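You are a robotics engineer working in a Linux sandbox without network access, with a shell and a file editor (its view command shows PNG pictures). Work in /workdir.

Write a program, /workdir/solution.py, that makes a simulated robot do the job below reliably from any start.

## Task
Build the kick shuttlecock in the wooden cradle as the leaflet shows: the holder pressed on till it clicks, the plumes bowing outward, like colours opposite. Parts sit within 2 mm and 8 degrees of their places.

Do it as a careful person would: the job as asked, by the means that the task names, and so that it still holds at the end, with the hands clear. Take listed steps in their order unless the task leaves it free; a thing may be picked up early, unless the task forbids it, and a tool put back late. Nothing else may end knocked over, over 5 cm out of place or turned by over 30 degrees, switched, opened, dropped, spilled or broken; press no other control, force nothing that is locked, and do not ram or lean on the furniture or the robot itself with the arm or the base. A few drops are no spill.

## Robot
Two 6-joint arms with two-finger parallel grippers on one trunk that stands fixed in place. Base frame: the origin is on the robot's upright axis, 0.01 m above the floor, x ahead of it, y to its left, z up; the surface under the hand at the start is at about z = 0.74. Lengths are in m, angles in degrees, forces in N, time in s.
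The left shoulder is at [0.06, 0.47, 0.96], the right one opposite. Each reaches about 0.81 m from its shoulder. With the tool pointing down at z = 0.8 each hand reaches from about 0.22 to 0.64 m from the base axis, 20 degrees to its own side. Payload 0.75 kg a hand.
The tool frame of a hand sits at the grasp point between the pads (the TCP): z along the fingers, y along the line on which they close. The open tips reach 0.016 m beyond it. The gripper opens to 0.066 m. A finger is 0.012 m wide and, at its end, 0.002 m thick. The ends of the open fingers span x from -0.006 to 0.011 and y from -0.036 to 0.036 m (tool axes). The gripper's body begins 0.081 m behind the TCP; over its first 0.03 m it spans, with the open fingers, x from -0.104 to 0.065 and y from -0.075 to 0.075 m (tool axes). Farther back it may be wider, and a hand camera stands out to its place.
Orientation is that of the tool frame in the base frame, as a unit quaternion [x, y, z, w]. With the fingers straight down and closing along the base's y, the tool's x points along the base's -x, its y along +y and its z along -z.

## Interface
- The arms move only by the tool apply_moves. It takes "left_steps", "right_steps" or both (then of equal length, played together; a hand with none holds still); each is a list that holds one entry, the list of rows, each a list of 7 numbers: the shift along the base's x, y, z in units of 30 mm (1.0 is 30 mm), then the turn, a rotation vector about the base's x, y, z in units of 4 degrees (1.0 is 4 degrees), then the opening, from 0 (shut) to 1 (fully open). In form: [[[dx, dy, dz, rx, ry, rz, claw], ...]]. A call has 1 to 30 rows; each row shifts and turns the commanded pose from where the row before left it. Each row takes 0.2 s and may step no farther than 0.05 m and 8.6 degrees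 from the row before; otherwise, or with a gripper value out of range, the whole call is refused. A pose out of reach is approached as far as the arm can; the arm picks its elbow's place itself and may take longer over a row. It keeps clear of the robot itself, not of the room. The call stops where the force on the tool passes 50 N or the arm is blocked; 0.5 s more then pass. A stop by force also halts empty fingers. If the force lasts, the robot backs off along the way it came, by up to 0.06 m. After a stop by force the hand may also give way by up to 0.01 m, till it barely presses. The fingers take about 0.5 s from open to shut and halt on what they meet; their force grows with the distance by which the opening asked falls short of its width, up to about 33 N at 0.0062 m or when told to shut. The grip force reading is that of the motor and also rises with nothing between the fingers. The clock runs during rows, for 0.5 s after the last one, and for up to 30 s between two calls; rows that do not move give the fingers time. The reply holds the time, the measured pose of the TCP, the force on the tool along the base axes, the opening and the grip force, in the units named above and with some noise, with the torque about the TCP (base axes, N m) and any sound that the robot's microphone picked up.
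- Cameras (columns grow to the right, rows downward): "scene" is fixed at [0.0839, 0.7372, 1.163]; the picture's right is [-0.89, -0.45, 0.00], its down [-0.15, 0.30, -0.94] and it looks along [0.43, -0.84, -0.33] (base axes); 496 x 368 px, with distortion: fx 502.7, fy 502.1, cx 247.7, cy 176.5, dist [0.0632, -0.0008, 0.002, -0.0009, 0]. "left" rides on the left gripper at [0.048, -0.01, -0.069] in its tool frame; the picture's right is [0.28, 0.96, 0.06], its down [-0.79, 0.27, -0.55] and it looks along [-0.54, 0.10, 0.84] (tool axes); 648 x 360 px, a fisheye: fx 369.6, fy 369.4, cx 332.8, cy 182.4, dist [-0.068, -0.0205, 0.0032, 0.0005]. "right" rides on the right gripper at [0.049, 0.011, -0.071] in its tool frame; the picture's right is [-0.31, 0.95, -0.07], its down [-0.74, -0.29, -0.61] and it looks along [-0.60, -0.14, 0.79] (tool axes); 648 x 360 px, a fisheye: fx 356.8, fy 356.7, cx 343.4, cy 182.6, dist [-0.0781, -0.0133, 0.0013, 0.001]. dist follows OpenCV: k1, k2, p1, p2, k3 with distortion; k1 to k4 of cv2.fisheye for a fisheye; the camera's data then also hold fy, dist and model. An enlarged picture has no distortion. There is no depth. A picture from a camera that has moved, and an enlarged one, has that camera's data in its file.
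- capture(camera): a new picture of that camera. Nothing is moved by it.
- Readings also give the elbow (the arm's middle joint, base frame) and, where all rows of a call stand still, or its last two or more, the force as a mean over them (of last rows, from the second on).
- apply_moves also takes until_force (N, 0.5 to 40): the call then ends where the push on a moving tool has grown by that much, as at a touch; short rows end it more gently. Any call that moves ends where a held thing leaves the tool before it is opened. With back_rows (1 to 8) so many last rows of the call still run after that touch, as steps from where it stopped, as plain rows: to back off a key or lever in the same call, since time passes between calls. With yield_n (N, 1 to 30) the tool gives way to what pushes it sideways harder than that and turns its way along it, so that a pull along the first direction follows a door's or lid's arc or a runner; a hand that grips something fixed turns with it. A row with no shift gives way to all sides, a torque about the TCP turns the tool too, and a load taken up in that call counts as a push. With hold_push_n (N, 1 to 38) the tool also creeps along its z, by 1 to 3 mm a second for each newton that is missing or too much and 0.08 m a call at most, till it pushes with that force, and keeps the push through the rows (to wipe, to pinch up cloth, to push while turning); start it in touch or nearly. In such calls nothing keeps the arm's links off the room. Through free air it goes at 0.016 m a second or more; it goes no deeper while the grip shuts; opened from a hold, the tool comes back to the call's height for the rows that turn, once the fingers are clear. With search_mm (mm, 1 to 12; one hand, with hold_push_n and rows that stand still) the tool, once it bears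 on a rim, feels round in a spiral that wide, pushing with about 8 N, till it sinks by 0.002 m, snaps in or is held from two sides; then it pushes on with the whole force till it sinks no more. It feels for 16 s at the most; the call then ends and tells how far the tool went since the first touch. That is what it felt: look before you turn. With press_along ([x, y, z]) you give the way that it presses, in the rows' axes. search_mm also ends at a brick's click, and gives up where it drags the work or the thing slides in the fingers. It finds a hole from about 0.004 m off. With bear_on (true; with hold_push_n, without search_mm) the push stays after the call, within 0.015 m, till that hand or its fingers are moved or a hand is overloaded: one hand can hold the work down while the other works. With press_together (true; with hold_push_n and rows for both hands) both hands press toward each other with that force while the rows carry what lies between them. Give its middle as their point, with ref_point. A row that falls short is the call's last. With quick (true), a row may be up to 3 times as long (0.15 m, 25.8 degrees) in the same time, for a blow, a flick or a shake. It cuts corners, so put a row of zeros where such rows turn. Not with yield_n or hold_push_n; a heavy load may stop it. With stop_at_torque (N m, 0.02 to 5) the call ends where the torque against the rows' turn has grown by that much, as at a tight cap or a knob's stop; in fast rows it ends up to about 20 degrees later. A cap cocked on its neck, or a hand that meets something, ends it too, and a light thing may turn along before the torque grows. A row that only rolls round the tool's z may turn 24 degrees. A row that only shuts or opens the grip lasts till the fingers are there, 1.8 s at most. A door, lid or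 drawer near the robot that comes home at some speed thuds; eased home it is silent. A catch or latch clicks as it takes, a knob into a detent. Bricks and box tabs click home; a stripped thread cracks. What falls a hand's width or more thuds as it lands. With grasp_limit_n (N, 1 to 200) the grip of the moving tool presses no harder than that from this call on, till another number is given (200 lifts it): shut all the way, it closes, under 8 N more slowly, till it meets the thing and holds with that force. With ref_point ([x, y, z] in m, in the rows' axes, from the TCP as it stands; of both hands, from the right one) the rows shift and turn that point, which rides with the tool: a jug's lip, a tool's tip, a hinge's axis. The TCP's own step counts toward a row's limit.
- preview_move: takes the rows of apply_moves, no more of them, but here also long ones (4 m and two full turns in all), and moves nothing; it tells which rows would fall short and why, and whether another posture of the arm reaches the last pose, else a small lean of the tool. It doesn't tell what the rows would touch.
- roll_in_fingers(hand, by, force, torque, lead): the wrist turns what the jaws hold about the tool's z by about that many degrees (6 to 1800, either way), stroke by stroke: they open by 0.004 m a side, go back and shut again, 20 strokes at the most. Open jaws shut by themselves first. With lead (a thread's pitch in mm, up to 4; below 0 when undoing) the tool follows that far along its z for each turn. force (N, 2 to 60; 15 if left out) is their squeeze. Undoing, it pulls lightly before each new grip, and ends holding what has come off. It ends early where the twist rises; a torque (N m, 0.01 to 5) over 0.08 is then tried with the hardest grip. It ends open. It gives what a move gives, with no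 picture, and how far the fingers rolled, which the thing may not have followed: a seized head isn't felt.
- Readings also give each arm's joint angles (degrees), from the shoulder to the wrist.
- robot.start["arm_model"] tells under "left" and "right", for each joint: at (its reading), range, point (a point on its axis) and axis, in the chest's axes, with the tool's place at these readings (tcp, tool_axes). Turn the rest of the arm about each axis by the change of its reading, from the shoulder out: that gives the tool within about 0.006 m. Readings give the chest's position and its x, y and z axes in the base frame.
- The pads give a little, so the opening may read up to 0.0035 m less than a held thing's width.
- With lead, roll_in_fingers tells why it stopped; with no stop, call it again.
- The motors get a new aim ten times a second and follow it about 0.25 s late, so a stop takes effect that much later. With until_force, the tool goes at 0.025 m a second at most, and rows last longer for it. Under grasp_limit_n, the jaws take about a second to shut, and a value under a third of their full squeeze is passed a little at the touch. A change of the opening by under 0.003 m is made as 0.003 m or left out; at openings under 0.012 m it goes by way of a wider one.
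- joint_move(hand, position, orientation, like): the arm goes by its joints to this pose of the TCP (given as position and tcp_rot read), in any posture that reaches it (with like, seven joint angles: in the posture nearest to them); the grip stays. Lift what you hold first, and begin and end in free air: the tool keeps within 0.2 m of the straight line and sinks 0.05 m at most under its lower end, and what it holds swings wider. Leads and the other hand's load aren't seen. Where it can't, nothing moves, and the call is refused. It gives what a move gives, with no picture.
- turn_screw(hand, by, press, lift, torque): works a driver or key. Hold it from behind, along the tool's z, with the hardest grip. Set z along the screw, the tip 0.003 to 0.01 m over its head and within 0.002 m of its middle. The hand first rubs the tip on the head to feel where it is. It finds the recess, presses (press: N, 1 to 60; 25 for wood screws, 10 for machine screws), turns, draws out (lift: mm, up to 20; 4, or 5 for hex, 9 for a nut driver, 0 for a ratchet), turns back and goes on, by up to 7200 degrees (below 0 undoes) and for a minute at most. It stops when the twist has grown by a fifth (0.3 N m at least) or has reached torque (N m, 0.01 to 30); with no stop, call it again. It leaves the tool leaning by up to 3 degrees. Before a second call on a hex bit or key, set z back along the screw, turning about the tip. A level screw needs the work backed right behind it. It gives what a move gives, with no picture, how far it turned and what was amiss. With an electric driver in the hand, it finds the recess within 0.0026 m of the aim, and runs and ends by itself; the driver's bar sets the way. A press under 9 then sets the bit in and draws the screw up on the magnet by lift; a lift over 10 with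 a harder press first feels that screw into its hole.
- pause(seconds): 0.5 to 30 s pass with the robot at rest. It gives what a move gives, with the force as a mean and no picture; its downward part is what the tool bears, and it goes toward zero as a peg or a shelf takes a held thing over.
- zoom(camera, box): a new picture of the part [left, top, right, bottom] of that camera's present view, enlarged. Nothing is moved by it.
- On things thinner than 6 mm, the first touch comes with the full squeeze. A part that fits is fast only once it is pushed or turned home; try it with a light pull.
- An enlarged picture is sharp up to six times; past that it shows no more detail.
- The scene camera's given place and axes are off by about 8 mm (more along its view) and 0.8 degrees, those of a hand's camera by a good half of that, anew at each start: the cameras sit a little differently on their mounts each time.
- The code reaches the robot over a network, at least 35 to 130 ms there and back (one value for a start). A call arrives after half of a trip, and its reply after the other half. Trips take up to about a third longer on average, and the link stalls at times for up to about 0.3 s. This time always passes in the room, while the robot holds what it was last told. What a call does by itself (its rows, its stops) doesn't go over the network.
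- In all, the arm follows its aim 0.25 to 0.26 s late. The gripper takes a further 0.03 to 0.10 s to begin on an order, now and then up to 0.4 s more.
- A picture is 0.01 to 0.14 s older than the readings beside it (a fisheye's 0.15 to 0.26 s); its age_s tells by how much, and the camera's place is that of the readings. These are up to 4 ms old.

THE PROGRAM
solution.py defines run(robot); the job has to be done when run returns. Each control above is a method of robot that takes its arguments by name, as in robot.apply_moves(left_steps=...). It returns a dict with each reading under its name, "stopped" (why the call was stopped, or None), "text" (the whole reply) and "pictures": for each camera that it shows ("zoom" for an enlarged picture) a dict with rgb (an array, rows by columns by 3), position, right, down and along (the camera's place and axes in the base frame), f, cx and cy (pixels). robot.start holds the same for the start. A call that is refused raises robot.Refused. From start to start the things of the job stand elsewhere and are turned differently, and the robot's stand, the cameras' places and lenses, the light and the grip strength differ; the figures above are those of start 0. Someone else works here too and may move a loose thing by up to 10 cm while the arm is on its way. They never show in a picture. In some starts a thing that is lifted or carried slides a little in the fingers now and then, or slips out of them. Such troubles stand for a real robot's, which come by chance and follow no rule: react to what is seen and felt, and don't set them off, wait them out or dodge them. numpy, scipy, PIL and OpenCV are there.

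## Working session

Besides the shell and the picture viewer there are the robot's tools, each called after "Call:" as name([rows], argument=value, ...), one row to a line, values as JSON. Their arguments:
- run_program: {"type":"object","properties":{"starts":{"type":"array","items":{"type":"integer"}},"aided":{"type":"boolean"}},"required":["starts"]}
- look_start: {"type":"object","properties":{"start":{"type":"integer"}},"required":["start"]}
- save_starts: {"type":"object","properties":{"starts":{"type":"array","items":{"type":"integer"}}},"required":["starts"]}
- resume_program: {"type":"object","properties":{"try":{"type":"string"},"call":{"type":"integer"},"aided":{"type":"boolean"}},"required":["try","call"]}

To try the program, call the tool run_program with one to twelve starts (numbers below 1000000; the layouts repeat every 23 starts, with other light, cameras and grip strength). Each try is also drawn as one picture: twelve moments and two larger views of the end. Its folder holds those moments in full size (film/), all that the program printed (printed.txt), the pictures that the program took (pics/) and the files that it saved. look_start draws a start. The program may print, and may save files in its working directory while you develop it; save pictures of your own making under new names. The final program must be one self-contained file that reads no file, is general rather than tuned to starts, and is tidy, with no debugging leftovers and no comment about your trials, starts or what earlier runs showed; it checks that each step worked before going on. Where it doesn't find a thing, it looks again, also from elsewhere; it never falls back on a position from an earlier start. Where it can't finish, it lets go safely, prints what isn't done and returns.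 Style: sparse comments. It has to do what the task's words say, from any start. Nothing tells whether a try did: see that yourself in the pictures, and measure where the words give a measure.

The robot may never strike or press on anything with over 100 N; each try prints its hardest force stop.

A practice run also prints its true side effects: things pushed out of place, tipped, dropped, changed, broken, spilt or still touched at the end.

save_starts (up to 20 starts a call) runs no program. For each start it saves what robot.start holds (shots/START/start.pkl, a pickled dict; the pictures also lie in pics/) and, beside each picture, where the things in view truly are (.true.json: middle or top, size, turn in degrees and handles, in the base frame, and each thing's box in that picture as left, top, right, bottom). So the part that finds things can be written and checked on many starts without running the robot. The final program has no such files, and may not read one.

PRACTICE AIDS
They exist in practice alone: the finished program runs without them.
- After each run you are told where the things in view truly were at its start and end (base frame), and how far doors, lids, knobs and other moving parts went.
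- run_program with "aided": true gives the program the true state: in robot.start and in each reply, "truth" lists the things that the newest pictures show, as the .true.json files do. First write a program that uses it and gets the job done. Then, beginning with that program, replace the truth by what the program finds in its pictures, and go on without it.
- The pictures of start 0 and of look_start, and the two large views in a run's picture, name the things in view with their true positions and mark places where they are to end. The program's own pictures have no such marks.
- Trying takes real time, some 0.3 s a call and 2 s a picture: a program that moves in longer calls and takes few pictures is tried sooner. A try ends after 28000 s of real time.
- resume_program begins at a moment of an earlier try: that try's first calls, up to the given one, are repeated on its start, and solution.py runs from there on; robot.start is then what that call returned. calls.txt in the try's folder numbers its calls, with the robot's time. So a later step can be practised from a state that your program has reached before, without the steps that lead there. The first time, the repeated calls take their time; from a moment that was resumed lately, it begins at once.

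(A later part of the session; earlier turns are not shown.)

```bash
cd /workdir && cat src/e_find.py && cat src/dev.py
```

```text
# ---------------------------------------------------------------- finding the parts

def doubt(shift, turn):
    return np.r_[shift * np.full(3, MM), turn * np.full(3, DEG), 1e-5]


FIXED, FIRM, NEAR, HELD = doubt(0.01, 0.01), doubt(0.5, 1), doubt(1.5, 1.5), doubt(2, 6)
SEATED, LEVEL, LOOSE = doubt((0.7, 0.7, 2), 3), doubt(10, (0.3, 0.3, 20)), doubt(10, 20)
ANY_SIZE = np.r_[np.zeros(6), 0.05]
FAINT, FAIR, GOOD, SURE = 0.28, 0.4, 0.55, 0.68
STROKE = 0.01
AREA = np.array([(0.2, -0.5), (0.76, 0.5)])


def freedom(T):
    return LEVEL if abs(T[2, 2]) > 0.9999 else LOOSE


def sample(image, uv):
    flat = np.float32(uv).reshape(-1, 2)
    rows = np.resize(flat, (len(flat) // 4096 + 1, min(len(flat), 4096), 2))
    return np.float32(cv2.remap(image, rows, None, cv2.INTER_LINEAR)).ravel()[:len(flat)].reshape(uv.shape[:-1])


@lru_cache(24)
def colour_map(view, colour):
    like = likeness(colour, view.image)
    if colour == 'white':
        pale = view.image.min(-1)
        ridge = cv2.morphologyEx(pale, cv2.MORPH_TOPHAT, np.ones((int(0.02 * view.f) * 2 + 1,) * 2))
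        like *= np.clip(5 * ridge / (pale + 0.01) - 0.4, 0, 1)
    return np.uint8(255 * like)


@lru_cache(64)
def blurred_map(view, colour, blur):
    return cv2.GaussianBlur(colour_map(view, colour), (0, 0), blur * view.f) * view.clear


def evidence(views, colour, points, blur=0.002):
    """How much the views agree that these points of the room have this colour."""
    total = count = 0
    for view in views:
        uv = view.project(points)
        total, count = total + sample(blurred_map(view, colour, blur), uv), count + sample(view.clear, uv)
    return total / 255 / np.maximum(count + 0.3, 2.5)


def showing(views, point, most=8):
    good = [v for v in views if sample(v.clear, v.project([point]))[0] > 0.5]
    return sorted(good, key=lambda v: norm(v.T[:3, 3] - point))[:most]


class Part(Body):
    """A body that is looked for by a ring of its colour and pinched across its width at one of the heights in grips.

    It enters its seat at the height entry, is let go at the height rest and then comes to one of its outcomes.
    """
    width, grips, skews, squeeze = 0, (), (0,), 200
    level, entry, rest, lean = 0, 0, 0, 8
    lookalikes, seat, aims = (), None, ()

    def __init__(self, name, shape, colour, ring_height, ring_radii):
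        super().__init__(shape)
        self.name, self.colour = name, colour
        self.mark, self.radii = ring_height * MM * UP, np.array(ring_radii) * MM

    @property
    def mm(self):
        return MM * self.scale

    @property
    def opening(self):
        return round(self.width * self.mm + STROKE, 3)

    def axis_at(self, height):
        return pose(p=height * self.mm * UP)

    def awkwardness(self, height, yaw, lean):
        return np.minimum(0.6 * lean ** 2, 1.5)

    def settled(self, yaw):
        """The yaw to which a pinch at this yaw turns the part."""
        return yaw

    def pinched(self):
        """Where shutting fingers bring the part in their frame."""
        axis = self.axis_at(self.pivot[2] / self.mm)
        A = self.T @ axis
        along = unit(A[:3, 2] * [1, 0, 1])
        R = rot(unit(np.cross(A[:3, 2], along)) * np.arcsin(abs(A[1, 2]))) @ A[:3, :3]
        yaw = angle_about(along, R[:, 1], np.eye(3)[1])
        return pose(R, A[:3, 3] * [1, 0, 1]) @ turn('z', yaw - self.settled(yaw)) @ inv(axis)

    def slips(self, count):
        """Poses in the hand that the part may have slipped to, the likelier ones first."""
        spread = np.sqrt(np.arange(count) / 40) * np.c_[[20 * DEG, 35 * DEG, 6 * MM]]
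        swing, roll, slide = np.random.default_rng(0).normal(0, spread)
        axis = self.axis_at(self.pivot[2] / self.mm)
        rolled = self.T @ axis @ turn('z', roll * (not self.shape.round)) @ pose(p=np.outer(slide, UP)) @ inv(axis)
        return pose(p=PINCH) @ turn('y', swing) @ pose(p=-PINCH) @ rolled

    def fills(self, gap):
        """Whether the part can be between fingers that have shut this far."""
        return gap > self.width * self.mm / 4

    def upright(self, T):
        return T

    def outcomes(self):
        return [pose()]

    def marked_at(self, R, place):
        return pose(R, place - R @ self.mark * self.scale)

    def patterns(self, x, y):
        r, (inner, outer) = np.hypot(x, y), self.radii * self.scale
        yield (r >= inner) & (r <= outer), (r < inner - 4 * MM) | (abs(r - outer - 8 * MM) < 4 * MM)

    def spots(self, views, floor):
        """The places in the work area whose colours look most like this part's."""
        (low, high), cell = np.c_[AREA, (floor, floor + 0.06)], np.array([2.5, 2.5, 4]) * MM
        points = np.stack(np.meshgrid(*map(np.arange, low, high, cell), indexing='ij'), axis=-1)
        colour = np.stack([evidence(views, self.colour, layer) for layer in np.moveaxis(points, 2, 0)], axis=-1)
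        score = reduce(np.maximum, (cv2.filter2D(colour, -1, on / on.sum() - off / off.sum())
                                    for on, off in self.patterns(*np.mgrid[-16:17, -16:17] * cell[0])))
        peaks = (score == ndimage.maximum_filter(score, (7, 7, 5))) & (score > 0.12)
        return points[peaks][np.argsort(-score[peaks] * self.promise(views, points[peaks]))]

    def promise(self, views, places):
        return 1

    def guesses(self, views, place, floor, fallen):
        yield pose(p=np.r_[place[:2], floor + 4 * MM])
        for turns in [(0, 0)] + [(yaw, tilt) for yaw in range(0, 360, 40) for tilt in (40, 90, 135)] * fallen:
            yield self.marked_at(Rotation.from_euler('ZY', turns, degrees=True).as_matrix(), place)

    def search(self, views, floor, others, hints, count, first):
        """Bodies like this one, at the hinted poses or elsewhere above the floor, the best match first."""
        found, tried = [], 0

        def attempt(T, turns=self.lookalikes):
            body = Body(self.shape, T, self.scale)
            fit({body: freedom(T) + first * ANY_SIZE}, showing(views, apply(T, self.mark)), 5 * MM, others)
            mark = apply(body.T, self.mark * body.scale)
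            sunk = self.shape.round and apply(body.T, body.scale * self.shape.points)[:, 2].min() < floor
            rivals = [b for b in found if b.shows(self.colour, mark)]
            taken = any(b.shows(self.colour, mark) for b in others if b.shape is not CRADLE or body.match < SURE)
            if not (sunk or taken or any(b.merit > body.merit for b in rivals)):
                found[:] = [b for b in found if b not in rivals] + [body]
            for vector in turns if body.match > FAIR else ():
                attempt(self.marked_at(body.T[:3, :3] @ rot(np.radians(vector)), mark), ())

        def sure():
            return [b for b in found if b.match > SURE]

        for T in hints:
            attempt(T)
        for place in self.spots(views, floor) if len(sure()) < count else ():
            near = showing(views, place)
            if len(near) > 1 and not any(b.shows(self.colour, place) for b in sure() + others):
                tried += 1
                for T in self.guesses(near, place, floor, not first):
                    attempt(T)
            if len(sure()) >= count or tried == 10:
                break
        log(self.name, np.sort([b.match for b in found])[::-1])  # dev
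        return sorted([b for b in found if b.match > FAIR], key=lambda b: -b.match)


class Cradle(Part):
    lookalikes = (0, 0, 30), (0, 0, 60)

    def __init__(self):
        super().__init__('cradle', CRADLE, 'steel', 15, (20, 26))


class Foot(Part):
    width, grips, squeeze, squash = 7, (18.5,), 2, 0.8 * MM
    entry, rest, lean = 3, 4.5, 3.5

    def __init__(self):
        super().__init__('rubber foot', FOOT, 'black', 7, (0, 17))


class Disc(Part):
    squeeze = 10

    def __init__(self, name, colour, radius, height, level):
        super().__init__(name, disc_shape(colour, radius, height), colour, height, (4, radius - 0.7))
        self.width, self.grips, self.level = 2 * radius, (height / 2,), level
        self.entry, self.rest = PIN_TOP - level, PIN_TOP - level + 1.5

    def upright(self, T):
        return T if T[2, 2] > 0 else T @ pose(p=self.mark * self.scale) @ turn('x', np.pi)

    def outcomes(self):
        """In its seat, cocked on the pin's tip or slipped off beside it."""
        stuck = [pose(rot([0, tilt * DEG, 0]), np.array([out, 0, height - self.level]) * self.mm)
                 for out, height, tilt in ((-1, 21.6, 30), (1, 21.6, 60), (22, 6, 25))]
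        return [pose()] + [turn('z', yaw * DEG) @ T for T in stuck for yaw in range(0, 360, 30)]


class Holder(Part):
    width, grips, level = 23.9, (17,), 17
    entry, lookalikes = PIN_TOP - level, ((0, 0, 30), (0, 0, 60), (180, 0, 0))

    def __init__(self):
        super().__init__('feather holder', HOLDER, 'blue', 14, (0, 11))


class Plume(Part):
    """Pinched by its plug, its shaft or the faces of its vane."""
    width, grips, skews = 2.8, (11, 29, 44, 52, 93, 107, 120), (0, 15, -15, 30, -30, 45, -45)
    entry = 14

    def __init__(self, vane):
        super().__init__(vane + ' plume', plume_shape(vane), 'white', 25, (0, 0))
        self.vane = vane

    @property
    def sockets(self):
        return pose(SOCKETS[:, :3, :3], (SOCKETS[:, :3, 3] - self.entry * UP) * self.mm)

    def axis_at(self, height):
        slope = np.arctan((spine(height + 4) - spine(height - 4)) / 8)
        return pose(rot([0, slope, 0]), np.array([spine(height), 0, height]) * self.mm)

    def awkwardness(self, height, yaw, lean):
        on_shaft = abs(height - 29) / 100 + (height > 50) + np.exp((abs(np.cos(lean)) - 0.75) / 0.1) + 2.5 * (yaw - self.settled(yaw)) ** 2
        on_vane = height / 80 + 11 * np.cos(yaw) ** 2
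        return np.where(height < 58, on_shaft, on_vane)

    def settled(self, yaw):
        return yaw - wrap(yaw, np.pi / 2)

    def fills(self, gap):
        return super().fills(gap) or self.pivot[2] > 55 * self.mm

    def outcomes(self):
        return pose(rot(np.radians([(0, 4, 0), (3, 4, 0), (-3, 4, 0), (0, 0, 0)])))

    def patterns(self, x, y):
        for angle in np.arange(0, 180, 10) * DEG:
            along, across = abs(x * np.cos(angle) + y * np.sin(angle)), abs(y * np.cos(angle) - x * np.sin(angle))
            yield (along < 22 * MM) & (across < 1.3 * MM), (along < 22 * MM) & (abs(across - 6 * MM) < 2 * MM)

    def promise(self, views, places):
        """How much of the vane's colour lies at the right distance from each place."""
        round_it = np.concatenate([circle(r, z, sides=120) for r in (65, 80) for z in range(-16, 21, 4)]) * MM
        return np.clip([evidence(views, self.vane, place + round_it).max() for place in places], 0.02, 0.4)

    def guesses(self, views, place, floor, fallen):
        """The pose that puts shaft and vane on their colours, by a random search."""
        rng = np.random.default_rng(0)
        shaft = np.array([(spine(z), 0, z) for z in (2, 8, 15, 25, 35, 45, 54, 62)]) * MM * self.scale
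        vane = np.array([(spine(z), y, z) for z, w in ((72, 4), (88, 9), (108, 9), (120, 4)) for y in (-w, w)])
        vane = vane * MM * self.scale
        R = Rotation.from_euler('ZYZ', rng.uniform((0, 50, 0), (360, 120, 360), (20000, 3)), degrees=True).as_matrix()
        places = place + rng.normal(0, MM, (20000, 3)) + R[:, :, 2] * rng.normal(0, 8 * MM, (20000, 1))
        for blur in np.repeat([0.008, 0.005, 0.002], 3):
            T = self.marked_at(R, places)
            score = np.sqrt(evidence(views, 'white', apply(T, shaft), blur)).mean(1) ** 3
            score *= 0.02 + np.sqrt(evidence(views, self.vane, apply(T, vane), blur)).mean(1)
            best = np.repeat(np.argsort(-score)[:100], 20)
            R = R[best] @ rot(rng.normal(0, [5 * blur, 5 * blur, 50 * blur], (2000, 3)))
            places = places[best] + rng.normal(0, 0.15 * blur, (2000, 3)) + R[:, :, 2] * rng.normal(0, 2 * MM, (2000, 1))
        return T[best[:1]]


import pickle, time, io
np.set_printoptions(suppress=True, linewidth=220, precision=2)
_T0 = time.time()
LOGFILE = 'log.txt'
def log(*a):
    if LOGFILE is None:
        print(*a); return
    with open(LOGFILE, 'a') as f:
        print(f'[{time.time()-_T0:.0f}]', *[round(float(x), 3) if isinstance(x, float) else x for x in a], file=f)
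def pack(v):
    d = {k: x for k, x in v.__dict__.items() if not k.startswith('_') and k not in ('image', 'clear')}
    d['rgb'] = cv2.imencode('.png', v.rgb)[1]
    return d
def unpack(d):
    v = View.__new__(View); v.__dict__.update(d); v.rgb = cv2.imdecode(d['rgb'], 1); v.shift = np.zeros(3)
    return v

def overlay(view, outlines, crop=None, size=480):
    os_ = [o for o in outlines if o.view is view]
    P = [(view.project(w), t / o.weight.clip(1e-9)) for o in os_ for w, m, t in [o.pull(0.2 * MM)]]
    lo, span = np.zeros(2), float(view.size.max())
    if crop and P:
        a = np.concatenate([p for p, _ in P]); span = np.ptp(a, axis=0).max() * crop + 8; lo = (a.min(0) + a.max(0)) / 2 - span / 2
    k = size / span
    im = cv2.warpAffine(view.rgb, np.array([[k, 0, -lo[0] * k], [0, k, -lo[1] * k]]), (size, size), flags=cv2.INTER_CUBIC)
    im = np.uint8(255 * (im / 255) ** 0.8)
    for p, t in P:
        for q, w in zip((p - lo) * k, t):
            cv2.circle(im, tuple(int(x) for x in (q * 16).clip(-1e6, 1e6)), 14, (0, 255, 255) if w > .5 else (255, 0, 0), -1, cv2.LINE_AA, 4)
    return im

def restore(b, W):
    for a in b.arms.values(): a.correct(W['err'][a.side]); a.white = W['white'][a.side]
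    for p, T in zip(b.parts, W['T']): p.T, p.scale = T, W['scale']
    b.decoys = [Body(b.washer.shape, T, W['scale']) for T in W['decoys']]
    b.table, b.room, b.marks = W['table'], W['room'], W['marks']
    b.cradle.T = b.cradle.T @ turn('z', -np.round(np.arctan2(b.cradle.T[1, 0], b.cradle.T[0, 0]) / (np.pi / 2)) * np.pi / 2)

MD = np.repeat([MM, DEG], 3)
def note(reply, arm):
    if reply['stopped'] or reply.get('heard'): log('  NOTE', reply['time'], reply['stopped'], reply.get('heard'))

LIMIT = 4200
DEV = dict(cache=False)
def where_raised():
    import traceback, sys
    return '>'.join(f.name for f in traceback.extract_tb(sys.exc_info()[2])[1:])
class Counting:
    def __init__(self, robot): self._r, self.n = robot, 0; self.start = robot.start; self.Refused = robot.Refused
    def __getattr__(self, k):
        def call(**kw):
            t = time.time(); r = getattr(self._r, k)(**kw); self.n += 1; self.last = r
            with open('times.txt', 'a') as f: print(self.n, k, round(t - _T0, 1), round(time.time() - t, 1), r.get('time'), round(time.process_time(), 1), file=f)
            if time.time() - _T0 > LIMIT: raise KeyError('dev time limit')
            return r
        return call

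def checkpoint(job, label):
    robot = job.arms['left'].robot
    if not isinstance(robot, Counting): return
    idx = {id(p): i for i, p in enumerate(job.parts)}
    S = dict(n=robot.n, start=robot.start, table=job.table, room=job.room, marks=job.marks, decoys=[(d.T, d.scale) for d in job.decoys],
             parts=[dict(T=p.T, scale=p.scale, hand=p.hand, seat=p.seat, aims=p.aims) for p in job.parts],
             arms={s: {k: getattr(a, k) for k in ('error', 'white', 'clicked', 'opening', 'command', 'band', 'doubt', 'q', 'gap', 'wrench')} for s, a in job.arms.items()})
    pickle.dump(S, open(f'ck{robot.n}.pkl', 'wb')); log('CHECKPOINT', robot.n, label)

def load_checkpoint(path, robot):
    S = pickle.load(open(path, 'rb')); robot.start, robot.n = S['start'], S['n']; job = Job(robot)
    job.table, job.room, job.marks = S['table'], S['room'], S['marks']
    job.decoys = [Body(job.washer.shape, *d) for d in S['decoys']]
    for p, d in zip(job.parts, S['parts']): p.__dict__.update(d)
    for s, d in S['arms'].items(): job.arms[s].__dict__.update(d); job.arms[s].correct(d['error'])
    return job

def keep_views(job, views):
    keep_views.n = getattr(keep_views, 'n', 0) + 1
    pickle.dump([pack(v) for v in views], open(f'views{keep_views.n}.pkl', 'wb')); checkpoint(job, f'survey {keep_views.n} of {len(views)} views')

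def dev_job(robot):
    import os
    cache = DEV['cache']
    robot = Counting(robot)
    n = int(os.getcwd().split('start')[-1].split('_')[0])
    if robot.start['time'] > 0: snap.job = load_checkpoint(open('/workdir/resume.txt').read().strip(), robot)
    else: snap.job = cached(robot, Job) if cache and os.path.exists(f'/workdir/sv/w{n}.pkl') else Job(robot)
    DEV['known'] = snap.job.marks is not None and not any(p.hand for p in snap.job.parts)
    return snap.job

def new_picture():
    new_picture.n = getattr(new_picture, 'n', -1) + 1
    if hasattr(snap, 'job'): snap.before = [p.T for p in snap.job.parts]
    return new_picture.n

def record(arm, before, aim, rows):
    import sys
    with open('moves.pkl', 'ab') as f:
        pickle.dump(dict(side=arm.side, q0=before, q=arm.q, aim0=aim, aim=arm.aim, band=arm.band, doubt=np.diag(arm.doubt), sag=arm.sag(arm.q), rows=rows,
                         wrench=arm.wrench, kind=sys._getframe(2).f_code.co_name, n=arm.robot.n), f)

def snap(label, views, doubts=None, wobble=0):
    if doubts:
        keep = {p: (p.T, p.match, p.seen) for p in doubts}
        fit({p: FIXED for p in doubts}, views, 3 * MM, snap.job.known(), wobble)
        for p in doubts: p.T, p.match, p.seen = keep[p]
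    snap.n = getattr(snap, 'n', 0) + 1
    if LOGFILE == 'log.txt':
        pickle.dump(dict(views=[{k: x for k, x in v.__dict__.items() if k not in ('image', 'clear', 'rgb')} for v in views], before=snap.before,
                         parts=[dict(T=p.T, hand=p.hand, seat=p.seat) for p in snap.job.parts]), open(f's{snap.n:03d}.pkl', 'wb'))
    im = np.hstack([overlay(v, fit.outlines, 1.25, 400) for v in views[-3:]])
    cv2.putText(im, f'{snap.n} {label}', (4, 392), 0, .5, (255, 255, 0))
    cv2.imwrite(f's{snap.n:03d}.jpg', im[..., ::-1]); return f'#{snap.n}'

def cached(robot, cls):
    import os
    n = int(os.getcwd().split('start')[-1]); b = cls(robot); restore(b, pickle.load(open(f'/workdir/sv/w{n}.pkl', 'rb')))
    return b
```

```bash
cd /workdir && cat src/b_arm.py
```

```text
# ---------------------------------------------------------------- arms and their cameras

OPEN = 0.066
MOVE_NOISE = np.repeat([0.33 * MM, 0.15 * DEG], 3)
STIFFNESS = np.array([200, 235, 290, 43, 56, 10])
# Bend of each joint for each metre that the upper arm and forearm reach out, and for a level hand.
SAG = np.array([(0, 0, 0), (2.5, 2.1, 0.31), (0, 1.45, 0.1), (0, 0, 0.55), (0, 0, 0.42), (0, 0, 0)]) * DEG


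class View:
    """An undistorted picture; T is the camera's pose (x right, y down, z along the view)."""

    def __init__(self, picture, arm, q):
        self.rgb, self.f = picture['rgb'], picture['f']
        self.centre = np.array([picture['cx'], picture['cy']])
        self.size = np.array(self.rgb.shape[1::-1])
        self.shift = np.zeros(3)
        self.number = new_picture()  # dev
        self.side = arm.side
        self.joints = {arm.side: q, arm.other.side: arm.other.q}
        self.gaps = {a.side: a.gap for a in (arm, arm.other)}
        self.locate(arm)

    def locate(self, arm):
        self.tools = {a.side: a.chain.fk(self.joints[a.side]) for a in (arm, arm.other)}
        self.T, self.white = self.tools[arm.side] @ arm.mount, arm.white

    @property
    @lru_cache(8)
    def image(self):
        return cv2.GaussianBlur(self.rgb / np.float32(self.white), (0, 0), 0.6)

    @cached_property
    def clear(self):
        """1 where the picture shows the room, 0 where a hand is in the way."""
        uv = np.transpose(grid(*(np.arange(3.5, n, 8) for n in self.size)))
        hidden = self.behind_hands(self.T[:3, 3] + self.ray(uv)).reshape(len(np.arange(3.5, self.size[0], 8)), -1).T
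        return cv2.resize(cv2.erode(np.uint8(~hidden), None), tuple(self.size))

    def project(self, points):
        local = (np.asarray(points) - self.T[:3, 3] - self.shift) @ self.T[:3, :3]
        return self.f * local[..., :2] / np.maximum(local[..., 2:], 1e-4) + self.centre

    def ray(self, uv):
        xy = (np.asarray(uv) - self.centre) / self.f
        return unit(np.concatenate([xy, np.ones_like(xy[..., :1])], axis=-1)) @ self.T[:3, :3].T

    def behind_hands(self, points):
        hidden = np.zeros(len(points), bool)
        for side, T in self.tools.items():
            crossed = hand_shape(self.gaps[side]).crossed(apply(inv(T), points), apply(inv(T), self.T[:3, 3]), 0.6 * MM)
            hidden |= crossed[:, :FINGER_PIECES if side == self.side else None].any(1)
        return hidden


class Arm:
    """One arm: its calibration, its last readings and the pose it was last told."""

    def __init__(self, robot, side):
        self.robot, self.side, self.other = robot, side, None
        self.nominal = Chain(robot.start, side)
        self.lens = robot.start['pictures'][side]
        self.given_mount = inv(self.nominal.tool) @ self.picture_pose(self.lens)
        self.correct(np.zeros(18))
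        self.white = np.full(3, 210.0)
        self.opening, self.clicked, self.failures = OPEN, False, []
        self.read(robot.start)
        self.anchor(0)

    def correct(self, error):
        """Sets the errors of the joints' zeros, of the arm's base and of the camera's mount."""
        self.error = error
        self.chain = Chain(self.robot.start, self.side, error[:6], error[6:12])
        self.mount = nudged(self.given_mount, error[12:])

    @staticmethod
    def picture_pose(picture):
        axes = np.transpose([picture['right'], picture['down'], picture['along']])
        return pose(rot(rotvec(axes)), picture['position'])

    def read(self, reply):
        T = pose(Rotation.from_quat(reply[self.side + '_tcp_rot']).as_matrix(), reply[self.side + '_position'])
        q = np.radians(reply[self.side + '_joint angles'])[Chain.USED]
        weight = np.repeat([20.0, 1.0], 3)
        J = self.nominal.jacobian(q) * weight[:, None]
        self.q = q + np.linalg.solve(J.T @ J + np.eye(6), J.T @ (weight * between(self.nominal.fk(q), T)))
        self.gap = reply[self.side + '_finger_gap']
        self.wrench = np.r_[reply[self.side + '_contact_force'], reply[self.side + '_torque']]
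        self.clicked |= 'snap' in str(reply.get('heard'))

    @property
    def T(self):
        return self.chain.fk(self.q)

    def sag(self, q):
        """How far the arm's own weight bends each joint."""
        shoulder, elbow, wrist = self.nominal.links(q)
        levers = SAG @ [elbow - shoulder, wrist - elbow, self.nominal.fk(q)[:3, 2]]
        return dot(np.cross(UP, levers), self.nominal.jacobian(q)[3:].T)

    def slack(self, q):
        """Half of each joint's dead band, which grows with its load."""
        out = norm((self.nominal.links(q)[2] - self.nominal.shoulder)[:2])
        return np.array([0.28, 0.25 + 1.7 * out ** 2, 0.42, 0.12, 0.09, 0.26]) * DEG

    @property
    def aim(self):
        return self.nominal.refine(self.command, self.q)

    @property
    def lead(self):
        """How far each joint's aim is ahead of it."""
        return self.aim + self.sag(self.q) - self.q

    def anchor(self, lead):
        """Works out the commanded pose, which the robot does not tell."""
        self.command = self.nominal.fk(self.q - self.sag(self.q) + lead)
        self.forget_bands()

    def jitter(self, shifts, turns):
        """The joints' covariance after so many shifts and turns of the commanded pose."""
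        noise = inv(self.nominal.jacobian(self.q)) * MOVE_NOISE
        return noise * np.repeat([shifts, turns], 3) @ noise.T

    def forget_bands(self):
        slack, middle = self.slack(self.q), self.jitter(9, 2) + np.eye(6) * (0.1 * DEG) ** 2
        self.band = np.outer([-1, 1], slack)
        self.doubt = np.tile(middle, (2, 2)) + np.kron(2 * np.eye(2) - 1, np.diag(slack / 4) ** 2)

    def play(self, poses, free=True, **options):
        """Sends the commanded pose through these poses, one row each; a free move tells about the dead bands."""
        before, aim, command = self.q, self.aim, self.command
        for first in range(0, len(poses), 30):
            rows, told = [], self.command
            for T in poses[first:first + 30]:
                step = between(told, T)
                step = np.r_[step[:3].round(4), (step[3:] / DEG).round(1) * DEG]
                told = nudged(told, step)
                rows.append(np.r_[step[:3] / 0.03, step[3:] / (4 * DEG), self.opening / OPEN].tolist())
            reply = self.robot.apply_moves(**{self.side + '_steps': [rows]}, **options)
            self.read(reply)
            self.command = told
            note(reply, self)  # dev
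            if reply['stopped'] or 'out of reach' in reply['text'] or np.abs(self.lead).max() > 12 * DEG:
                self.anchor(-self.wrench @ self.nominal.jacobian(self.q) / STIFFNESS * [0.5, 1, 1, 0, 0, 0])
                raise Trouble(f'the {self.side} arm was stopped: {reply["stopped"] or "out of reach"}')
        record(self, before, aim, len(poses))  # dev
        if free:
            self.learn_bands(self.q - before, self.aim - aim, norm(between(command, self.command)[3:]) > 0.05 * DEG)

    def learn_bands(self, moved, told, turned):
        """Kalman step: a joint that has just moved rests at the edge of its dead band."""
        if np.abs(moved).max() > 10 * DEG:
            self.forget_bands()
        self.doubt = self.doubt + np.tile(self.jitter(0.4, 2 * turned), (2, 2)) + np.eye(12) * (0.03 * DEG) ** 2
        lead, way = self.lead, np.sign(moved) * (np.abs(moved) > 0.09 * DEG) * (moved * told > 0)
        side, joint = np.nonzero([(way < 0) | (way == 0) & (lead < self.band[0]), (way > 0) | (way == 0) & (lead > self.band[1])])
        k = 6 * side + joint
        overshoot = np.minimum(0.08 * DEG + 0.03 * abs(moved), 0.5 * DEG)
        gain = self.doubt[:, k] @ inv(self.doubt[np.ix_(k, k)] + (self.jitter(1, 0) + np.diag(overshoot ** 2))[np.ix_(joint, joint)])
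        band = self.band + (gain @ (lead[joint] - self.band[side, joint])).reshape(2, 6)
        self.doubt = self.doubt - gain @ self.doubt[k]
        bias = 0.15 * band.mean(0)
        self.command, self.band = self.nominal.fk(self.aim - bias), band - bias

    def swing(self, goal):
        """Goes straight to these joint positions."""
        aim = goal - self.sag(goal) + np.clip((goal - self.q) / DEG, -1, 1) * self.slack(goal)
        fine = self.nominal.fk(np.linspace(self.aim, aim, 200))
        steps = between(fine[:-1], fine[1:])
        length = np.r_[0, np.cumsum(np.maximum(norm(steps[:, :3]) / 0.028, norm(steps[:, 3:]) / (4.5 * DEG)))]
        marks = np.linspace(0, length[-1], int(length[-1]) + 2)[1:-1]
        self.play(list(fine[np.searchsorted(length, marks)]) + [fine[-1]] * 3)

    def glide(self, goal):
        """A straight move in which each joint is told to lead by its dead band."""
        step = between(self.T, goal)
        count = int(max(norm(step[:3]) / (4 * MM), norm(step[3:]) / (2 * DEG))) + 1
        path = [self.q]
        for T in nudged(self.T, np.outer(np.r_[1:count + 1, count] / count, step)):
            path.append(self.chain.refine(T, path[-1]))
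        if np.abs(np.diff(path, axis=0)).max() > 20 * DEG:
            raise Trouble(f'a straight way is out of the {self.side} arm\'s reach')
        need = path[-1] - self.q
        lead = np.select([need < -0.1 * DEG, need > 0.1 * DEG], self.band, self.lead)
        self.play([self.nominal.fk(q - self.sag(q) + lead) for q in path])
        log('  glide off', self.side, step[:3] / MM, between(goal, self.T)[:3] / MM) if norm(between(goal, self.T)[:3]) > 7 * MM else 0  # dev

    def creep(self, point, miss, within):
        """A small move of a point of the tool: the pure shift with the least expected error."""
        rng = np.random.default_rng(0)
        J = self.chain.jacobian(self.q)
        effect = J[:3] - skew(self.T[:3, :3] @ point) @ J[3:]
        told = inv(self.nominal.jacobian(self.aim))[:, :3]
        luck = rng.multivariate_normal(np.zeros(12), self.doubt, 16, check_valid='ignore').reshape(-1, 2, 6)
        luck += rng.normal(0, MOVE_NOISE[:3], (16, 1, 3)) @ told.T
        room = self.band - self.lead + np.r_[luck, -luck]
        best = np.zeros((1, 3))
        for spread in np.geomspace(norm(miss) + 4 * MM, 0.15 * MM, 5):
            shifts = np.r_[best, np.resize(best, (600, 3)) + rng.normal(0, spread, (600, 3))].round(4)
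            shifts = shifts[norm(shifts) > 0.6 * MM]
            change = (shifts @ told.T)[:, None]
            errors = ((change - np.clip(change, room[:, 0], room[:, 1])) @ effect.T - miss) / within
            cost = np.sum(errors.var(1) + 4 * errors.mean(1) ** 2, axis=1)
            best = shifts[np.argsort(cost)[:20]]
        self.play([shifted(self.command, best[0])] * 2)

    def settle(self, goal, point, within, tries):
        """Brings a point of the tool to where the goal pose has it; within is the tolerance on each axis."""
        for _ in range(tries):
            miss = apply(goal, point) - apply(self.T, point)
            if norm(miss) > 9 * MM or norm(between(self.T, goal)[3:]) > 2.5 * DEG:
                self.glide(goal)
            elif norm(miss / within) > 1:
                self.creep(point, miss, within)
            else:
                break
            if norm(self.wrench[:3]) > 18:
                break

    def grip(self, opening, force=200):
        if abs(opening - self.opening) > MM or not opening:
            self.opening = opening
            self.play([self.command] * 3, grasp_limit_n=force)

    def press(self, point, force, shift):
        """Pushes down at a point of the tool by winding up the soft joints; shift is how the work should give way."""
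        J = self.chain.jacobian(self.q)
        bend = (J[:3] - skew(self.T[:3, :3] @ point) @ J[3:]).T @ (-force * UP) / STIFFNESS + inv(J)[:, :3] @ shift
        lead, rows = self.lead, int(force / 4) + 2
        poses = list(self.nominal.fk(np.linspace(self.aim, self.aim + bend, 2 * rows)))
        self.play(poses + poses[-1:] * 2, free=False)
        log('  pressed', force, self.wrench[:3], self.T[:3, 3] / MM, shift / MM)  # dev
        poses = list(self.nominal.fk(np.linspace(self.aim, self.q - self.sag(self.q) + lead, rows)))
        self.play(poses + poses[-1:], free=False)

    def zoom(self, direction, half_angle):
        """Enlarged picture round a direction given in the camera's axes."""
        lens = self.lens
        theta = np.arccos(unit(direction)[2])
        radius = theta * (1 + np.polyval(np.r_[lens['dist'][::-1], 0], theta ** 2))
        middle = unit(direction[:2]) * radius * lens['f'] + [lens['cx'], lens['cy']]
        size = lens['rgb'].shape[1::-1]
        half = max(half_angle * lens['f'], 30)
        middle = np.clip(middle, 0, size)
        box = np.r_[np.clip(middle - half, 0, size), np.clip(middle + half, 0, size)]
        picture = self.robot.zoom(camera=self.side, box=[int(round(x)) for x in box])['pictures']['zoom']
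        return View(picture, self, self.nominal.refine(self.picture_pose(picture) @ inv(self.given_mount), self.q))

    def look(self, point, radius):
        local = apply(inv(self.T @ self.mount), point)
        return self.zoom(local, np.arctan(radius / norm(local)))


# ---------------------------------------------------------------- self-calibration

def skew(v):
    return np.cross(np.eye(3), v[..., None, :])


def nearest_point(origins, rays):
    across = np.eye(3) - rays[:, :, None] * rays[:, None, :]
    return np.linalg.solve(across.sum(0) + 1e-9 * np.eye(3), np.einsum('nij,nj->i', across, origins))


def feature_tracks(views):
    """Lists of (view number, pixel) that show one and the same point of the room."""
    sift, matcher = cv2.SIFT_create(1500, contrastThreshold=0.02), cv2.BFMatcher()
    greys = [cv2.cvtColor(v.rgb, cv2.COLOR_RGB2GRAY) for v in views]
    features = []
    for view, grey in zip(views, greys):
        brightest = np.percentile([g for v, g in zip(views, greys) if v.side == view.side], 80, axis=0)
        room = cv2.erode(np.uint8(brightest > 0.55 * np.median(brightest)), np.ones((15, 15)))
        keys, codes = sift.detectAndCompute(grey, room)
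        keep = [i for i, k in enumerate(keys) if k.size < 12]
        codes = codes[keep]
        features.append((np.array([keys[i].pt for i in keep]) - 0.25, np.sqrt(codes / codes.sum(1, keepdims=True))))
    parent = {}

    def root(node):
        while parent.setdefault(node, node) != node:
            node = parent[node]
        return node

    for i, (uv_i, codes_i) in enumerate(features):
        for j, (uv_j, codes_j) in enumerate(features[:i]):
            pairs = np.array([(a.queryIdx, a.trainIdx) for a, b in matcher.knnMatch(codes_i, codes_j, k=2)
                              if a.distance < 0.75 * b.distance])
            if len(pairs) < 16:
                continue
            a = (uv_i[pairs[:, 0]] - views[i].centre) / views[i].f
            b = (uv_j[pairs[:, 1]] - views[j].centre) / views[j].f
            _, good = cv2.findEssentialMat(a, b, np.eye(3), cv2.RANSAC, 0.999, 1 / views[i].f)
            if good is not None and good.sum() >= 14:
                for m, n in pairs[good.ravel() > 0]:
                    parent[root((i, m))] = root((j, n))
    tracks = {}
    for node in list(parent):
        tracks.setdefault(root(node), []).append((node[0], features[node[0]][0][node[1]]))
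    return [t for t in tracks.values() if len({i for i, _ in t}) == len(t) >= 3]


def camera_poses(arms, views):
    """Where the arms' models put the views, and how that changes with the arms' errors."""
    model, slope = np.zeros((len(views), 4, 4)), np.zeros((len(views), 6, 2, 18))
    for k, arm in enumerate(arms):
        own = [i for i, v in enumerate(views) if v.side == arm.side]
        q, error = np.array([views[i].joints[arm.side] for i in own]), arm.error
        model[own] = arm.chain.fk(q) @ arm.mount
        for j, step in enumerate(1e-6 * np.eye(18)):
            arm.correct(error + step)
            slope[own, :, k, j] = between(model[own], arm.chain.fk(q) @ arm.mount) / 1e-6
        arm.correct(error)
    return model, slope.reshape(-1, 36)


def calibrate(arms, views):
    """Bundle adjustment for the arms' errors; gives the points of the room that it used."""
    points, seen = [], []
    for track in feature_tracks(views):
        origins = np.array([views[i].T[:3, 3] for i, _ in track])
        rays = np.array([views[i].ray(uv) for i, uv in track])
        point = nearest_point(origins, rays)
        if dot(unit(point - origins), rays).min() > np.cos(0.12) and 0.1 < norm(point - origins).min() < 1.2:
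            seen += [(i, len(points), *((uv - views[i].centre) / views[i].f)) for i, uv in track]
            points.append(point)
    if len(points) < 60:
        raise Trouble('too few features in the pictures to calibrate the arms')
    points, seen = np.array(points), np.array(seen)
    cam, pt, xy = seen[:, 0].astype(int), seen[:, 1].astype(int), seen[:, 2:]
    gain = np.array([v.f for v in views])[cam] / 0.3
    poses, n = np.array([v.T for v in views]), len(views)
    tie = np.tile(np.repeat([1 / (0.35 * MM), 1 / (0.045 * DEG)], 3), n)
    prior = np.tile(1 / np.repeat([0.8 * DEG, 2.5 * DEG, 3 * MM, 0.25 * DEG, 4 * MM, 0.4 * DEG], 3), 2)
    for step in range(30):
        R, offset = poses[cam, :3, :3], points[pt] - poses[cam, :3, 3]
        local = np.einsum('nji,nj->ni', R, offset)
        miss = (local[:, :2] / local[:, 2:] - xy) * gain[:, None]
        weight = 1 / np.hypot(1, norm(miss) / max(1.5, 60 * 0.75 ** step))
        P = np.concatenate([np.tile(np.eye(2), (len(cam), 1, 1)), -(local[:, :2] / local[:, 2:])[..., None]], axis=2)
        P = P @ np.swapaxes(R, 1, 2) * (gain * weight / local[:, 2])[:, None, None]
        columns = np.c_[36 + 6 * cam[:, None] + np.arange(6), 36 + 6 * n + 3 * pt[:, None] + np.arange(3)]
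        J = sparse.csr_matrix((np.concatenate([-P, P @ skew(offset), P], axis=2).ravel(),
                               (np.repeat(np.arange(2 * len(cam)), 9), np.repeat(columns, 2, axis=0).ravel())))
        model, slope = camera_poses(arms, views)
        K = np.diag(np.r_[prior, tie])
        K[36:, :36] = -tie[:, None] * slope
        off = np.r_[prior * np.ravel([arm.error for arm in arms]), tie * between(model, poses).ravel()]
        H = J.T @ J + sparse.block_diag([K.T @ K, sparse.identity(points.size) * 10])
        change = -spsolve(H.tocsc(), J.T @ (miss * weight[:, None]).ravel() + np.r_[K.T @ off, np.zeros(points.size)])
        for arm, part in zip(arms, change[:36].reshape(2, 18)):
            arm.correct(arm.error + part)
        poses = nudged(poses, change[36:36 + 6 * n].reshape(n, 6))
        points = points + change[36 + 6 * n:].reshape(-1, 3)
    for arm in arms:
        own = [v for v in views if v.side == arm.side]
        pixels = np.concatenate([cv2.blur(v.rgb, (4, 4))[::4, ::4].reshape(-1, 3) for v in own]).astype(float)
        paleness = pixels[:, :2].mean(1) + pixels.min(1)
        arm.white = np.median(pixels[paleness >= np.percentile(paleness, 96)], axis=0)
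        for view in own:
            view.locate(arm)
        log(arm.side, arm.error / np.repeat([DEG, DEG, MM, DEG, MM, DEG], 3), arm.white)  # dev
    log('calib', len(points), np.median(norm(miss)), off[36:].reshape(-1, 6).std(0))  # dev
    for view, T in zip(views, poses):
        view.T = T
    if np.median(norm(miss)) > 2:
        for arm in arms:
            arm.correct(np.zeros(18))
        raise Trouble('the calibration of the arms does not fit the pictures')
    return points[np.bincount(pt, norm(miss) < 2) >= 3]
```

```bash
cd /workdir && ls runs | tail -15 && grep -n -E "pick|TROUBLE|close|hold|put down|hemmed" runs/043*/log.txt | cut -c1-220 | head -60; cat src/c_shape.py | sed -n 1,117p
```

```text
039_start3
039_start4
039_start9
041_start20
041_start21
041_start22
041_start26
041_start27
041_start33
041_start34
041_start36
041_start40
041_start41
042_start26
043_start26
3:[72] feather holder [0.81]
10:[102]   hemmed green plume 14.53 14.53
11:[103] pick green plume left 11.03 0.018 [ 0.  -0.  11.2] [ 0.57 -0.48 -0.67] [ 37.28  68.45  42.63   6.64  20.75 -47.48]
12:[123]   close green plume 0.769 136 [-0.54  0.67  0.28 -0.31  1.1   0.47] #2
13:[125]   close green plume 0.776 66 [-0.56  0.72 -0.38 -0.74  0.73  0.45] #3
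14:[129]   close green plume 0.792 64 [-0.72  0.68 -0.16 -0.61  0.65  0.6 ] #4
15:[132]   close green plume 0.803 61 [-0.91  0.63 -0.08 -0.59  0.63  0.75] #5
16:[138] TROUBLE the green plume is not where it was expected build>set_aside>lift>check_hold
19:[204] feather holder [0.79]
26:[228]   hemmed green plume 18.908 18.908
27:[229] pick green plume left 15.408 0.023 [-0.  -0.  11.2] [ 0.62 -0.46 -0.63] [ 37.7   69.4   42.22  -1.4   17.31 -26.93]
28:[244]   close green plume 0.709 145 [-0.26  1.25  0.23 -0.25  1.37  0.28] #7
29:[246]   close green plume 0.798 68 [-0.85  1.01 -0.02 -0.37  1.05  0.72] #8
30:[250]   close green plume 0.785 72 [-0.68  1.04 -0.12 -0.4   0.76  0.6 ] #9
31:[253]   close green plume 0.74 50 [-0.52  1.07 -0.43 -0.53  0.48  0.47] #10
32:[259] TROUBLE the green plume is not where it was expected build>set_aside>lift>check_hold
35:[328] feather holder [0.81]
42:[358]   hemmed green plume 43.5 43.5
44:[361] pick steel washer left 1.026 0.038 [0.   0.   1.02] [ 0.2  -0.22 -0.95] [39.97 42.84 75.54  4.41 44.04  1.81]
45:[378]   close steel washer 0.819 164 [-0.3   0.36  0.71  0.23  0.26  0.07] #12
46:[380]   close steel washer 0.848 164 [-0.42  0.43  0.57  0.34  0.41  0.05] #13
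47:[382]   close steel washer 0.846 164 [-0.11  0.57  0.15  0.4   0.68 -0.2 ] #14
48:[385]   close steel washer 0.849 164 [-0.19  0.15 -0.15  0.47  0.93 -0.44] #15
50:[392]   hold 27.8 [-0.72  0.31  0.17  0.95  1.74  1.13] pinch [-0.21 -0.29  1.89]
66:[437] pick red disc left 0.657 0.046 [0.   0.   1.53] [ 0.3  -0.16 -0.94] [30.97 50.61 64.26 -0.15 44.97  2.66]
67:[447]   close red disc 0.832 166 [-1.31  0.62  1.64  0.35  0.37 -0.  ] #22
68:[449]   close red disc 0.813 166 [-1.27  0.61  1.04  0.42  0.6  -0.  ] #23
69:[452]   close red disc 0.799 166 [-0.9   0.58  1.    0.26  0.36 -0.  ] #24
70:[454]   close red disc 0.783 166 [-0.62  0.72  0.61  0.25  0.26 -0.  ] #25
72:[459]   hold 35.5 [-0.12  0.13  0.14 -0.62 -0.26  0.23] pinch [-0.5   0.02  1.91]
89:[518] pick yellow disc left 0.496 0.046 [ 0.   -0.    1.53] [ 0.13 -0.12 -0.98] [ 27.63  31.26 100.16   5.71  38.45 -19.72]
90:[526]   close yellow disc 0.863 166 [-0.56  0.68  1.54  0.61 -0.02  0.  ] #32
91:[528]   close yellow disc 0.836 166 [-0.66  0.55  1.29  0.95  0.81  0.  ] #33
92:[530]   close yellow disc 0.819 166 [-0.49  0.71  1.03  0.88  0.81  0.  ] #34
93:[532]   close yellow disc 0.806 166 [-0.28  0.67  0.79  0.82  0.77  0.  ] #35
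95:[537]   hold 35.5 [ 0.04  0.08  0.21 -0.23 -0.52  0.04] pinch [-1.1   0.57  1.9 ]
112:[583] pick feather holder left 0.276 0.034 [-0.  -0.  17.3] [ 0.11 -0.13 -0.98] [63.38 46.3  71.95 -2.06 51.76 13.47]
114:[588]   close feather holder 0.809 212 [-0.11  0.49  0.9   0.03 -0.11 -0.17] #42
115:[590]   close feather holder 0.799 212 [ 0.06  0.26  0.66  0.05 -0.08 -0.21] #43
116:[591]   close feather holder 0.731 212 [ 0.04  0.41  0.49  0.04 -0.07 -0.25] #44
117:[593]   close feather holder 0.712 212 [ 0.15  0.46  0.68  0.06 -0.06 -0.25] #45
118:[596]   refit feather holder 0.828 176 0 [] [-0. -0.  0.] #46
119:[596]   hold 22.8 [ 0.23  0.23 -0.02 -0.07 -0.01  0.06] pinch [-0.14 -0.15 17.13]
121:[596] CHECKPOINT 718 held feather holder
122:[621]   refit feather holder 0.62 357 19 [0.65 0.63 0.51] [-0.2 -0.2 -0.4 -0.4 -0.4  0.9] #47
124:[621] insert feather holder left 0.21609844900170003 [ 39.57  44.15  62.69   4.78  63.09 -20.55] [ 32.5   48.3   79.86  96.4   49.35 103.89]
125:[643]   refit feather holder 0.612 365 20 [0.65 0.62 0.49] [-0.3 -0.1 -0.5 -0.5 -0.6  0.9] #48
127:[684]   refit feather holder 0.635 444 14 [0.65 0.67 0.5 ] [-0.5 -0.4  0.8 -0.1 -0.2 -0.5 -0.1 -1.4  0.3] #49
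129:[709]   refit feather holder 0.635 454 14 [0.63 0.65 0.46] [-0.5 -0.3  0.6 -0.3 -0.2 -0.4 -0.2 -1.6  0.4] #50
131:[726]   refit feather holder 0.761 309 0 [0.65 0.65 0.59] [-0.3 -0.4 -0.4 -0.1 -1.1  0.3] #51
133:[731]   refit feather holder 0.766 315 0 [0.63 0.64 0.56] [-0.3 -0.3 -0.4 -0.1 -1.1  0.3] #52
137:[772]   refit feather holder 0.701 375 0 [0.66 0.6  0.7 ] [-0.1 -0.4 -1.1  0.  -0.9  0.1] #53
139:[772] CHECKPOINT 749 done feather holder
141:[773] pick pink plume right 1.445 0.013 [ 1.83  0.   44.79] [ 0.02  0.71 -0.71] [ 36.88  38.61 103.92  83.25  36.62 -30.59]
142:[779]   close pink plume 0.806 188 [-0.27 -0.04  0.27 -1.13  0.44  0.11] #54
143:[781]   close pink plume 0.808 171 [-0.16  0.02 -0.08 -1.24  0.22  0.13] #55
144:[783]   close pink plume 0.785 168 [-0.32  0.39 -0.16 -1.46  0.17  0.07] #56
145:[785]   close pink plume 0.797 163 [-0.2   0.29 -0.29 -1.44  0.15  0.07] #57
147:[789]   hold 1.9 [ 0.32  0.71 -0.39 -0.43 -0.59  0.14] pinch [ 3.2  -0.52 44.83]
168:[859] TROUBLE the pink plume is not to be seen build>mount


# ---------------------------------------------------------------- shapes (sizes in mm)

class Shape:
    """Convex pieces, each (colour, corners), and the rims of holes, each (colour, corners, face's z)."""

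    def __init__(self, pieces, holes=(), spacing=1.0, round=False):
        edges, planes, self.round = [], [], round
        for number, (colour, corners) in enumerate(pieces):
            hull = ConvexHull(corners)
            planes.append(hull.equations[np.unique(hull.equations.round(4), axis=0, return_index=True)[1]])
            for face, k in zip(*np.nonzero(hull.neighbors > np.arange(hull.nsimplex)[:, None])):
                n, m = hull.equations[[face, hull.neighbors[face, k]], :3]
                if n @ m < 0.9999:
                    edges.append((*hull.points[np.delete(hull.simplices[face], k)], n, m, n + m, colour, number))
        for colour, rim, z in holes:
            for a, b in zip(rim, np.roll(rim, 1, axis=0)):
                edges.append((a, b, z * UP, z * UP, rim.mean(0) - (a + b) / 2, colour, -1))
        a, b, n, m, out, colour, owner = map(np.array, zip(*edges))
        count = np.ceil(norm(b - a) / spacing).astype(int)
        i = np.repeat(np.arange(len(a)), count)
        share = np.concatenate([(np.arange(c) + 0.5) / c for c in count])
        self.points = (a[i] + share[:, None] * (b - a)[i]) * MM
        self.steps = ((b - a) / count[:, None])[i] * MM
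        self.normals, self.out, self.colour, self.owner = np.array([n[i], m[i]]), unit(out[i]), colour[i], owner[i]
        self.planes = np.concatenate(planes) * [1, 1, 1, MM]
        self.paint = np.array([colour for colour, _ in pieces])
        self.first = np.cumsum([0] + [len(p) for p in planes[:-1]])
        self.middle = (self.points.min(0) + self.points.max(0)) / 2
        self.radius = norm(self.points - self.middle).max()
        self.pieces, self.spacing = [corners * MM for _, corners in pieces], spacing * MM

    @cached_property
    def skin(self):
        """Points all over the surface."""
        cell = self.spacing + MM
        inner = np.transpose(grid(*map(np.arange, self.points.max(0), self.points.min(0), [-cell] * 3)))
        inner = inner[np.abs(self.gaps(inner).min(1) + cell / 2) < 0.51 * cell]
        return np.r_[thinned(self.points, cell), inner]

    def heights(self, points):
        return points @ self.planes[:, :3].T + self.planes[:, 3]

    def gaps(self, points):
        """For each point and piece, about how far outside it lies."""
        return np.maximum.reduceat(self.heights(points), self.first, axis=-1)

    def crossed(self, points, eye, grow):
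        """For each point and piece, whether the line to the eye runs through the piece."""
        start = self.heights(points) - grow
        rise = self.heights(eye) - grow - start
        at = -start / np.where(np.abs(rise) < 1e-12, 1e-12, rise)
        enter = np.maximum.reduceat(np.where(rise <= -1e-12, at, 0), self.first, axis=-1)
        leave = np.minimum.reduceat(np.where(rise <= -1e-12, 1, at), self.first, axis=-1)
        return np.maximum(enter, 0) < np.minimum(leave, 1)


def circle(r, z, x=0, y=0, sides=40):
    angle = (np.arange(sides) + 0.5) * 2 * np.pi / sides
    return np.c_[x + r * np.cos(angle), y + r * np.sin(angle), np.full(sides, z)]


def square(width, z, x=0, y=0):
    return circle(width / np.sqrt(2), z, x, y, 4)


def lathe(*profile):
    return np.concatenate([circle(r, z) for r, z in profile])


def box(xs, ys, zs):
    return np.transpose(grid(xs, ys, zs)).astype(float)


def spine(z):
    """How far the plume bows out along its x at this height."""
    return np.interp(z, [20, 30, 40, 50, 58, 70, 85, 100, 114.6, 126.2], [0, 0.25, 1.2, 2.7, 4.4, 8.5, 14.6, 22.4, 31.8, 43])


def plume_shape(colour):
    shaft = [circle(1.78 - 0.0135 * z, z, spine(z), 0, 12) for z in (20, 30, 40, 50, 58, 70, 85)]
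    vane = [[(spine(z) + x, y, z) for x, y in ((-0.3, 0), (0.3, 0), (0, -half), (0, half))]
            for z, half in ((57.5, 1.8), (70, 7.6), (85, 13), (100, 13), (114.6, 12.5), (126.2, 6.8))]
    return Shape([('white', np.r_[square(2.4, 0), square(4.2, 2), square(4.2, 20)])]
                 + [('white', np.r_[a, b]) for a, b in zip(shaft, shaft[1:])]
                 + [(colour, np.r_[a, b]) for a, b in zip(vane, vane[1:])])


def disc_shape(colour, radius, height):
    return Shape([(colour, lathe((radius, 0), (radius, height)))],
                 [(colour, circle(4, height), 1), (colour, circle(4, 0), -1)], round=True)


@lru_cache(64)
def hand_shape(gap, stroke=0):
    """A hand in its tool frame; with a stroke, all the room that its fingers take as they shut by so much."""
    levels = [(15.2, (-1.5, 8.6), (-0.15, 1.35)), (-27.5, (-17.6, 17), (4.35, 21.5)),
              (-42, (-24, 29), (5.8, 25)), (-52, (-27, 27), (6.8, 26)), (-79, (-19, 19), (7, 26))]
    levels = [box(xs, np.array([gap - stroke, gap]) / MM / 2 + ys, [z]) for z, xs, ys in levels]
    fingers = [np.r_[a, b] * [1, side, 1] for side in (1, -1) for a, b in zip(levels, levels[1:])]
    body = [box((-25, 25), (-76, 76), (-101, -77)), box((-42, 32), (-32, 32), (-200, -101)),
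            box((20, 65), (-26, 26), (-93, -74)),
            np.r_[box([-42], (-22, 22), (-134, -86)), box([-104], (-22, 22), (-136, -96)), box([-118], (-22, 22), [-123])]]
    return Shape([('black', corners) for corners in fingers + body], spacing=6)


FINGER_PIECES = 8
PINCH = np.array([3.5, 0, 12]) * MM
FLOOR, PIN_TOP = 12, 25.5
SOCKETS = turn('z', np.arange(4) * np.pi / 2) @ pose(p=(5.85, 0, 25.9))
FOOT = Shape([('black', lathe((19, 0), (19, 8), (18, 9))), ('black', lathe((3.5, 9), (3.5, 24.5), (2.5, PIN_TOP)))], round=True)
HOLDER = Shape([('blue', lathe((11.94, 0), (11.94, 25.9)))],
               [('blue', apply(T, square(4.9, 0)), 1) for T in SOCKETS] + [('blue', circle(3.8, 0), -1)])
CRADLE = Shape([('wood', np.r_[square(89.3, 0), square(89.3, 11), square(87.3, 12)]), ('steel', lathe((25.8, 12), (25.8, 15)))]
               + [('steel', np.r_[circle(6, 12, x, y, 16), circle(4.5, 15.4, x, y, 16)]) for x, y, _ in square(71.4, 0)],
               [('steel', circle(19.55, 15), 1)])
```

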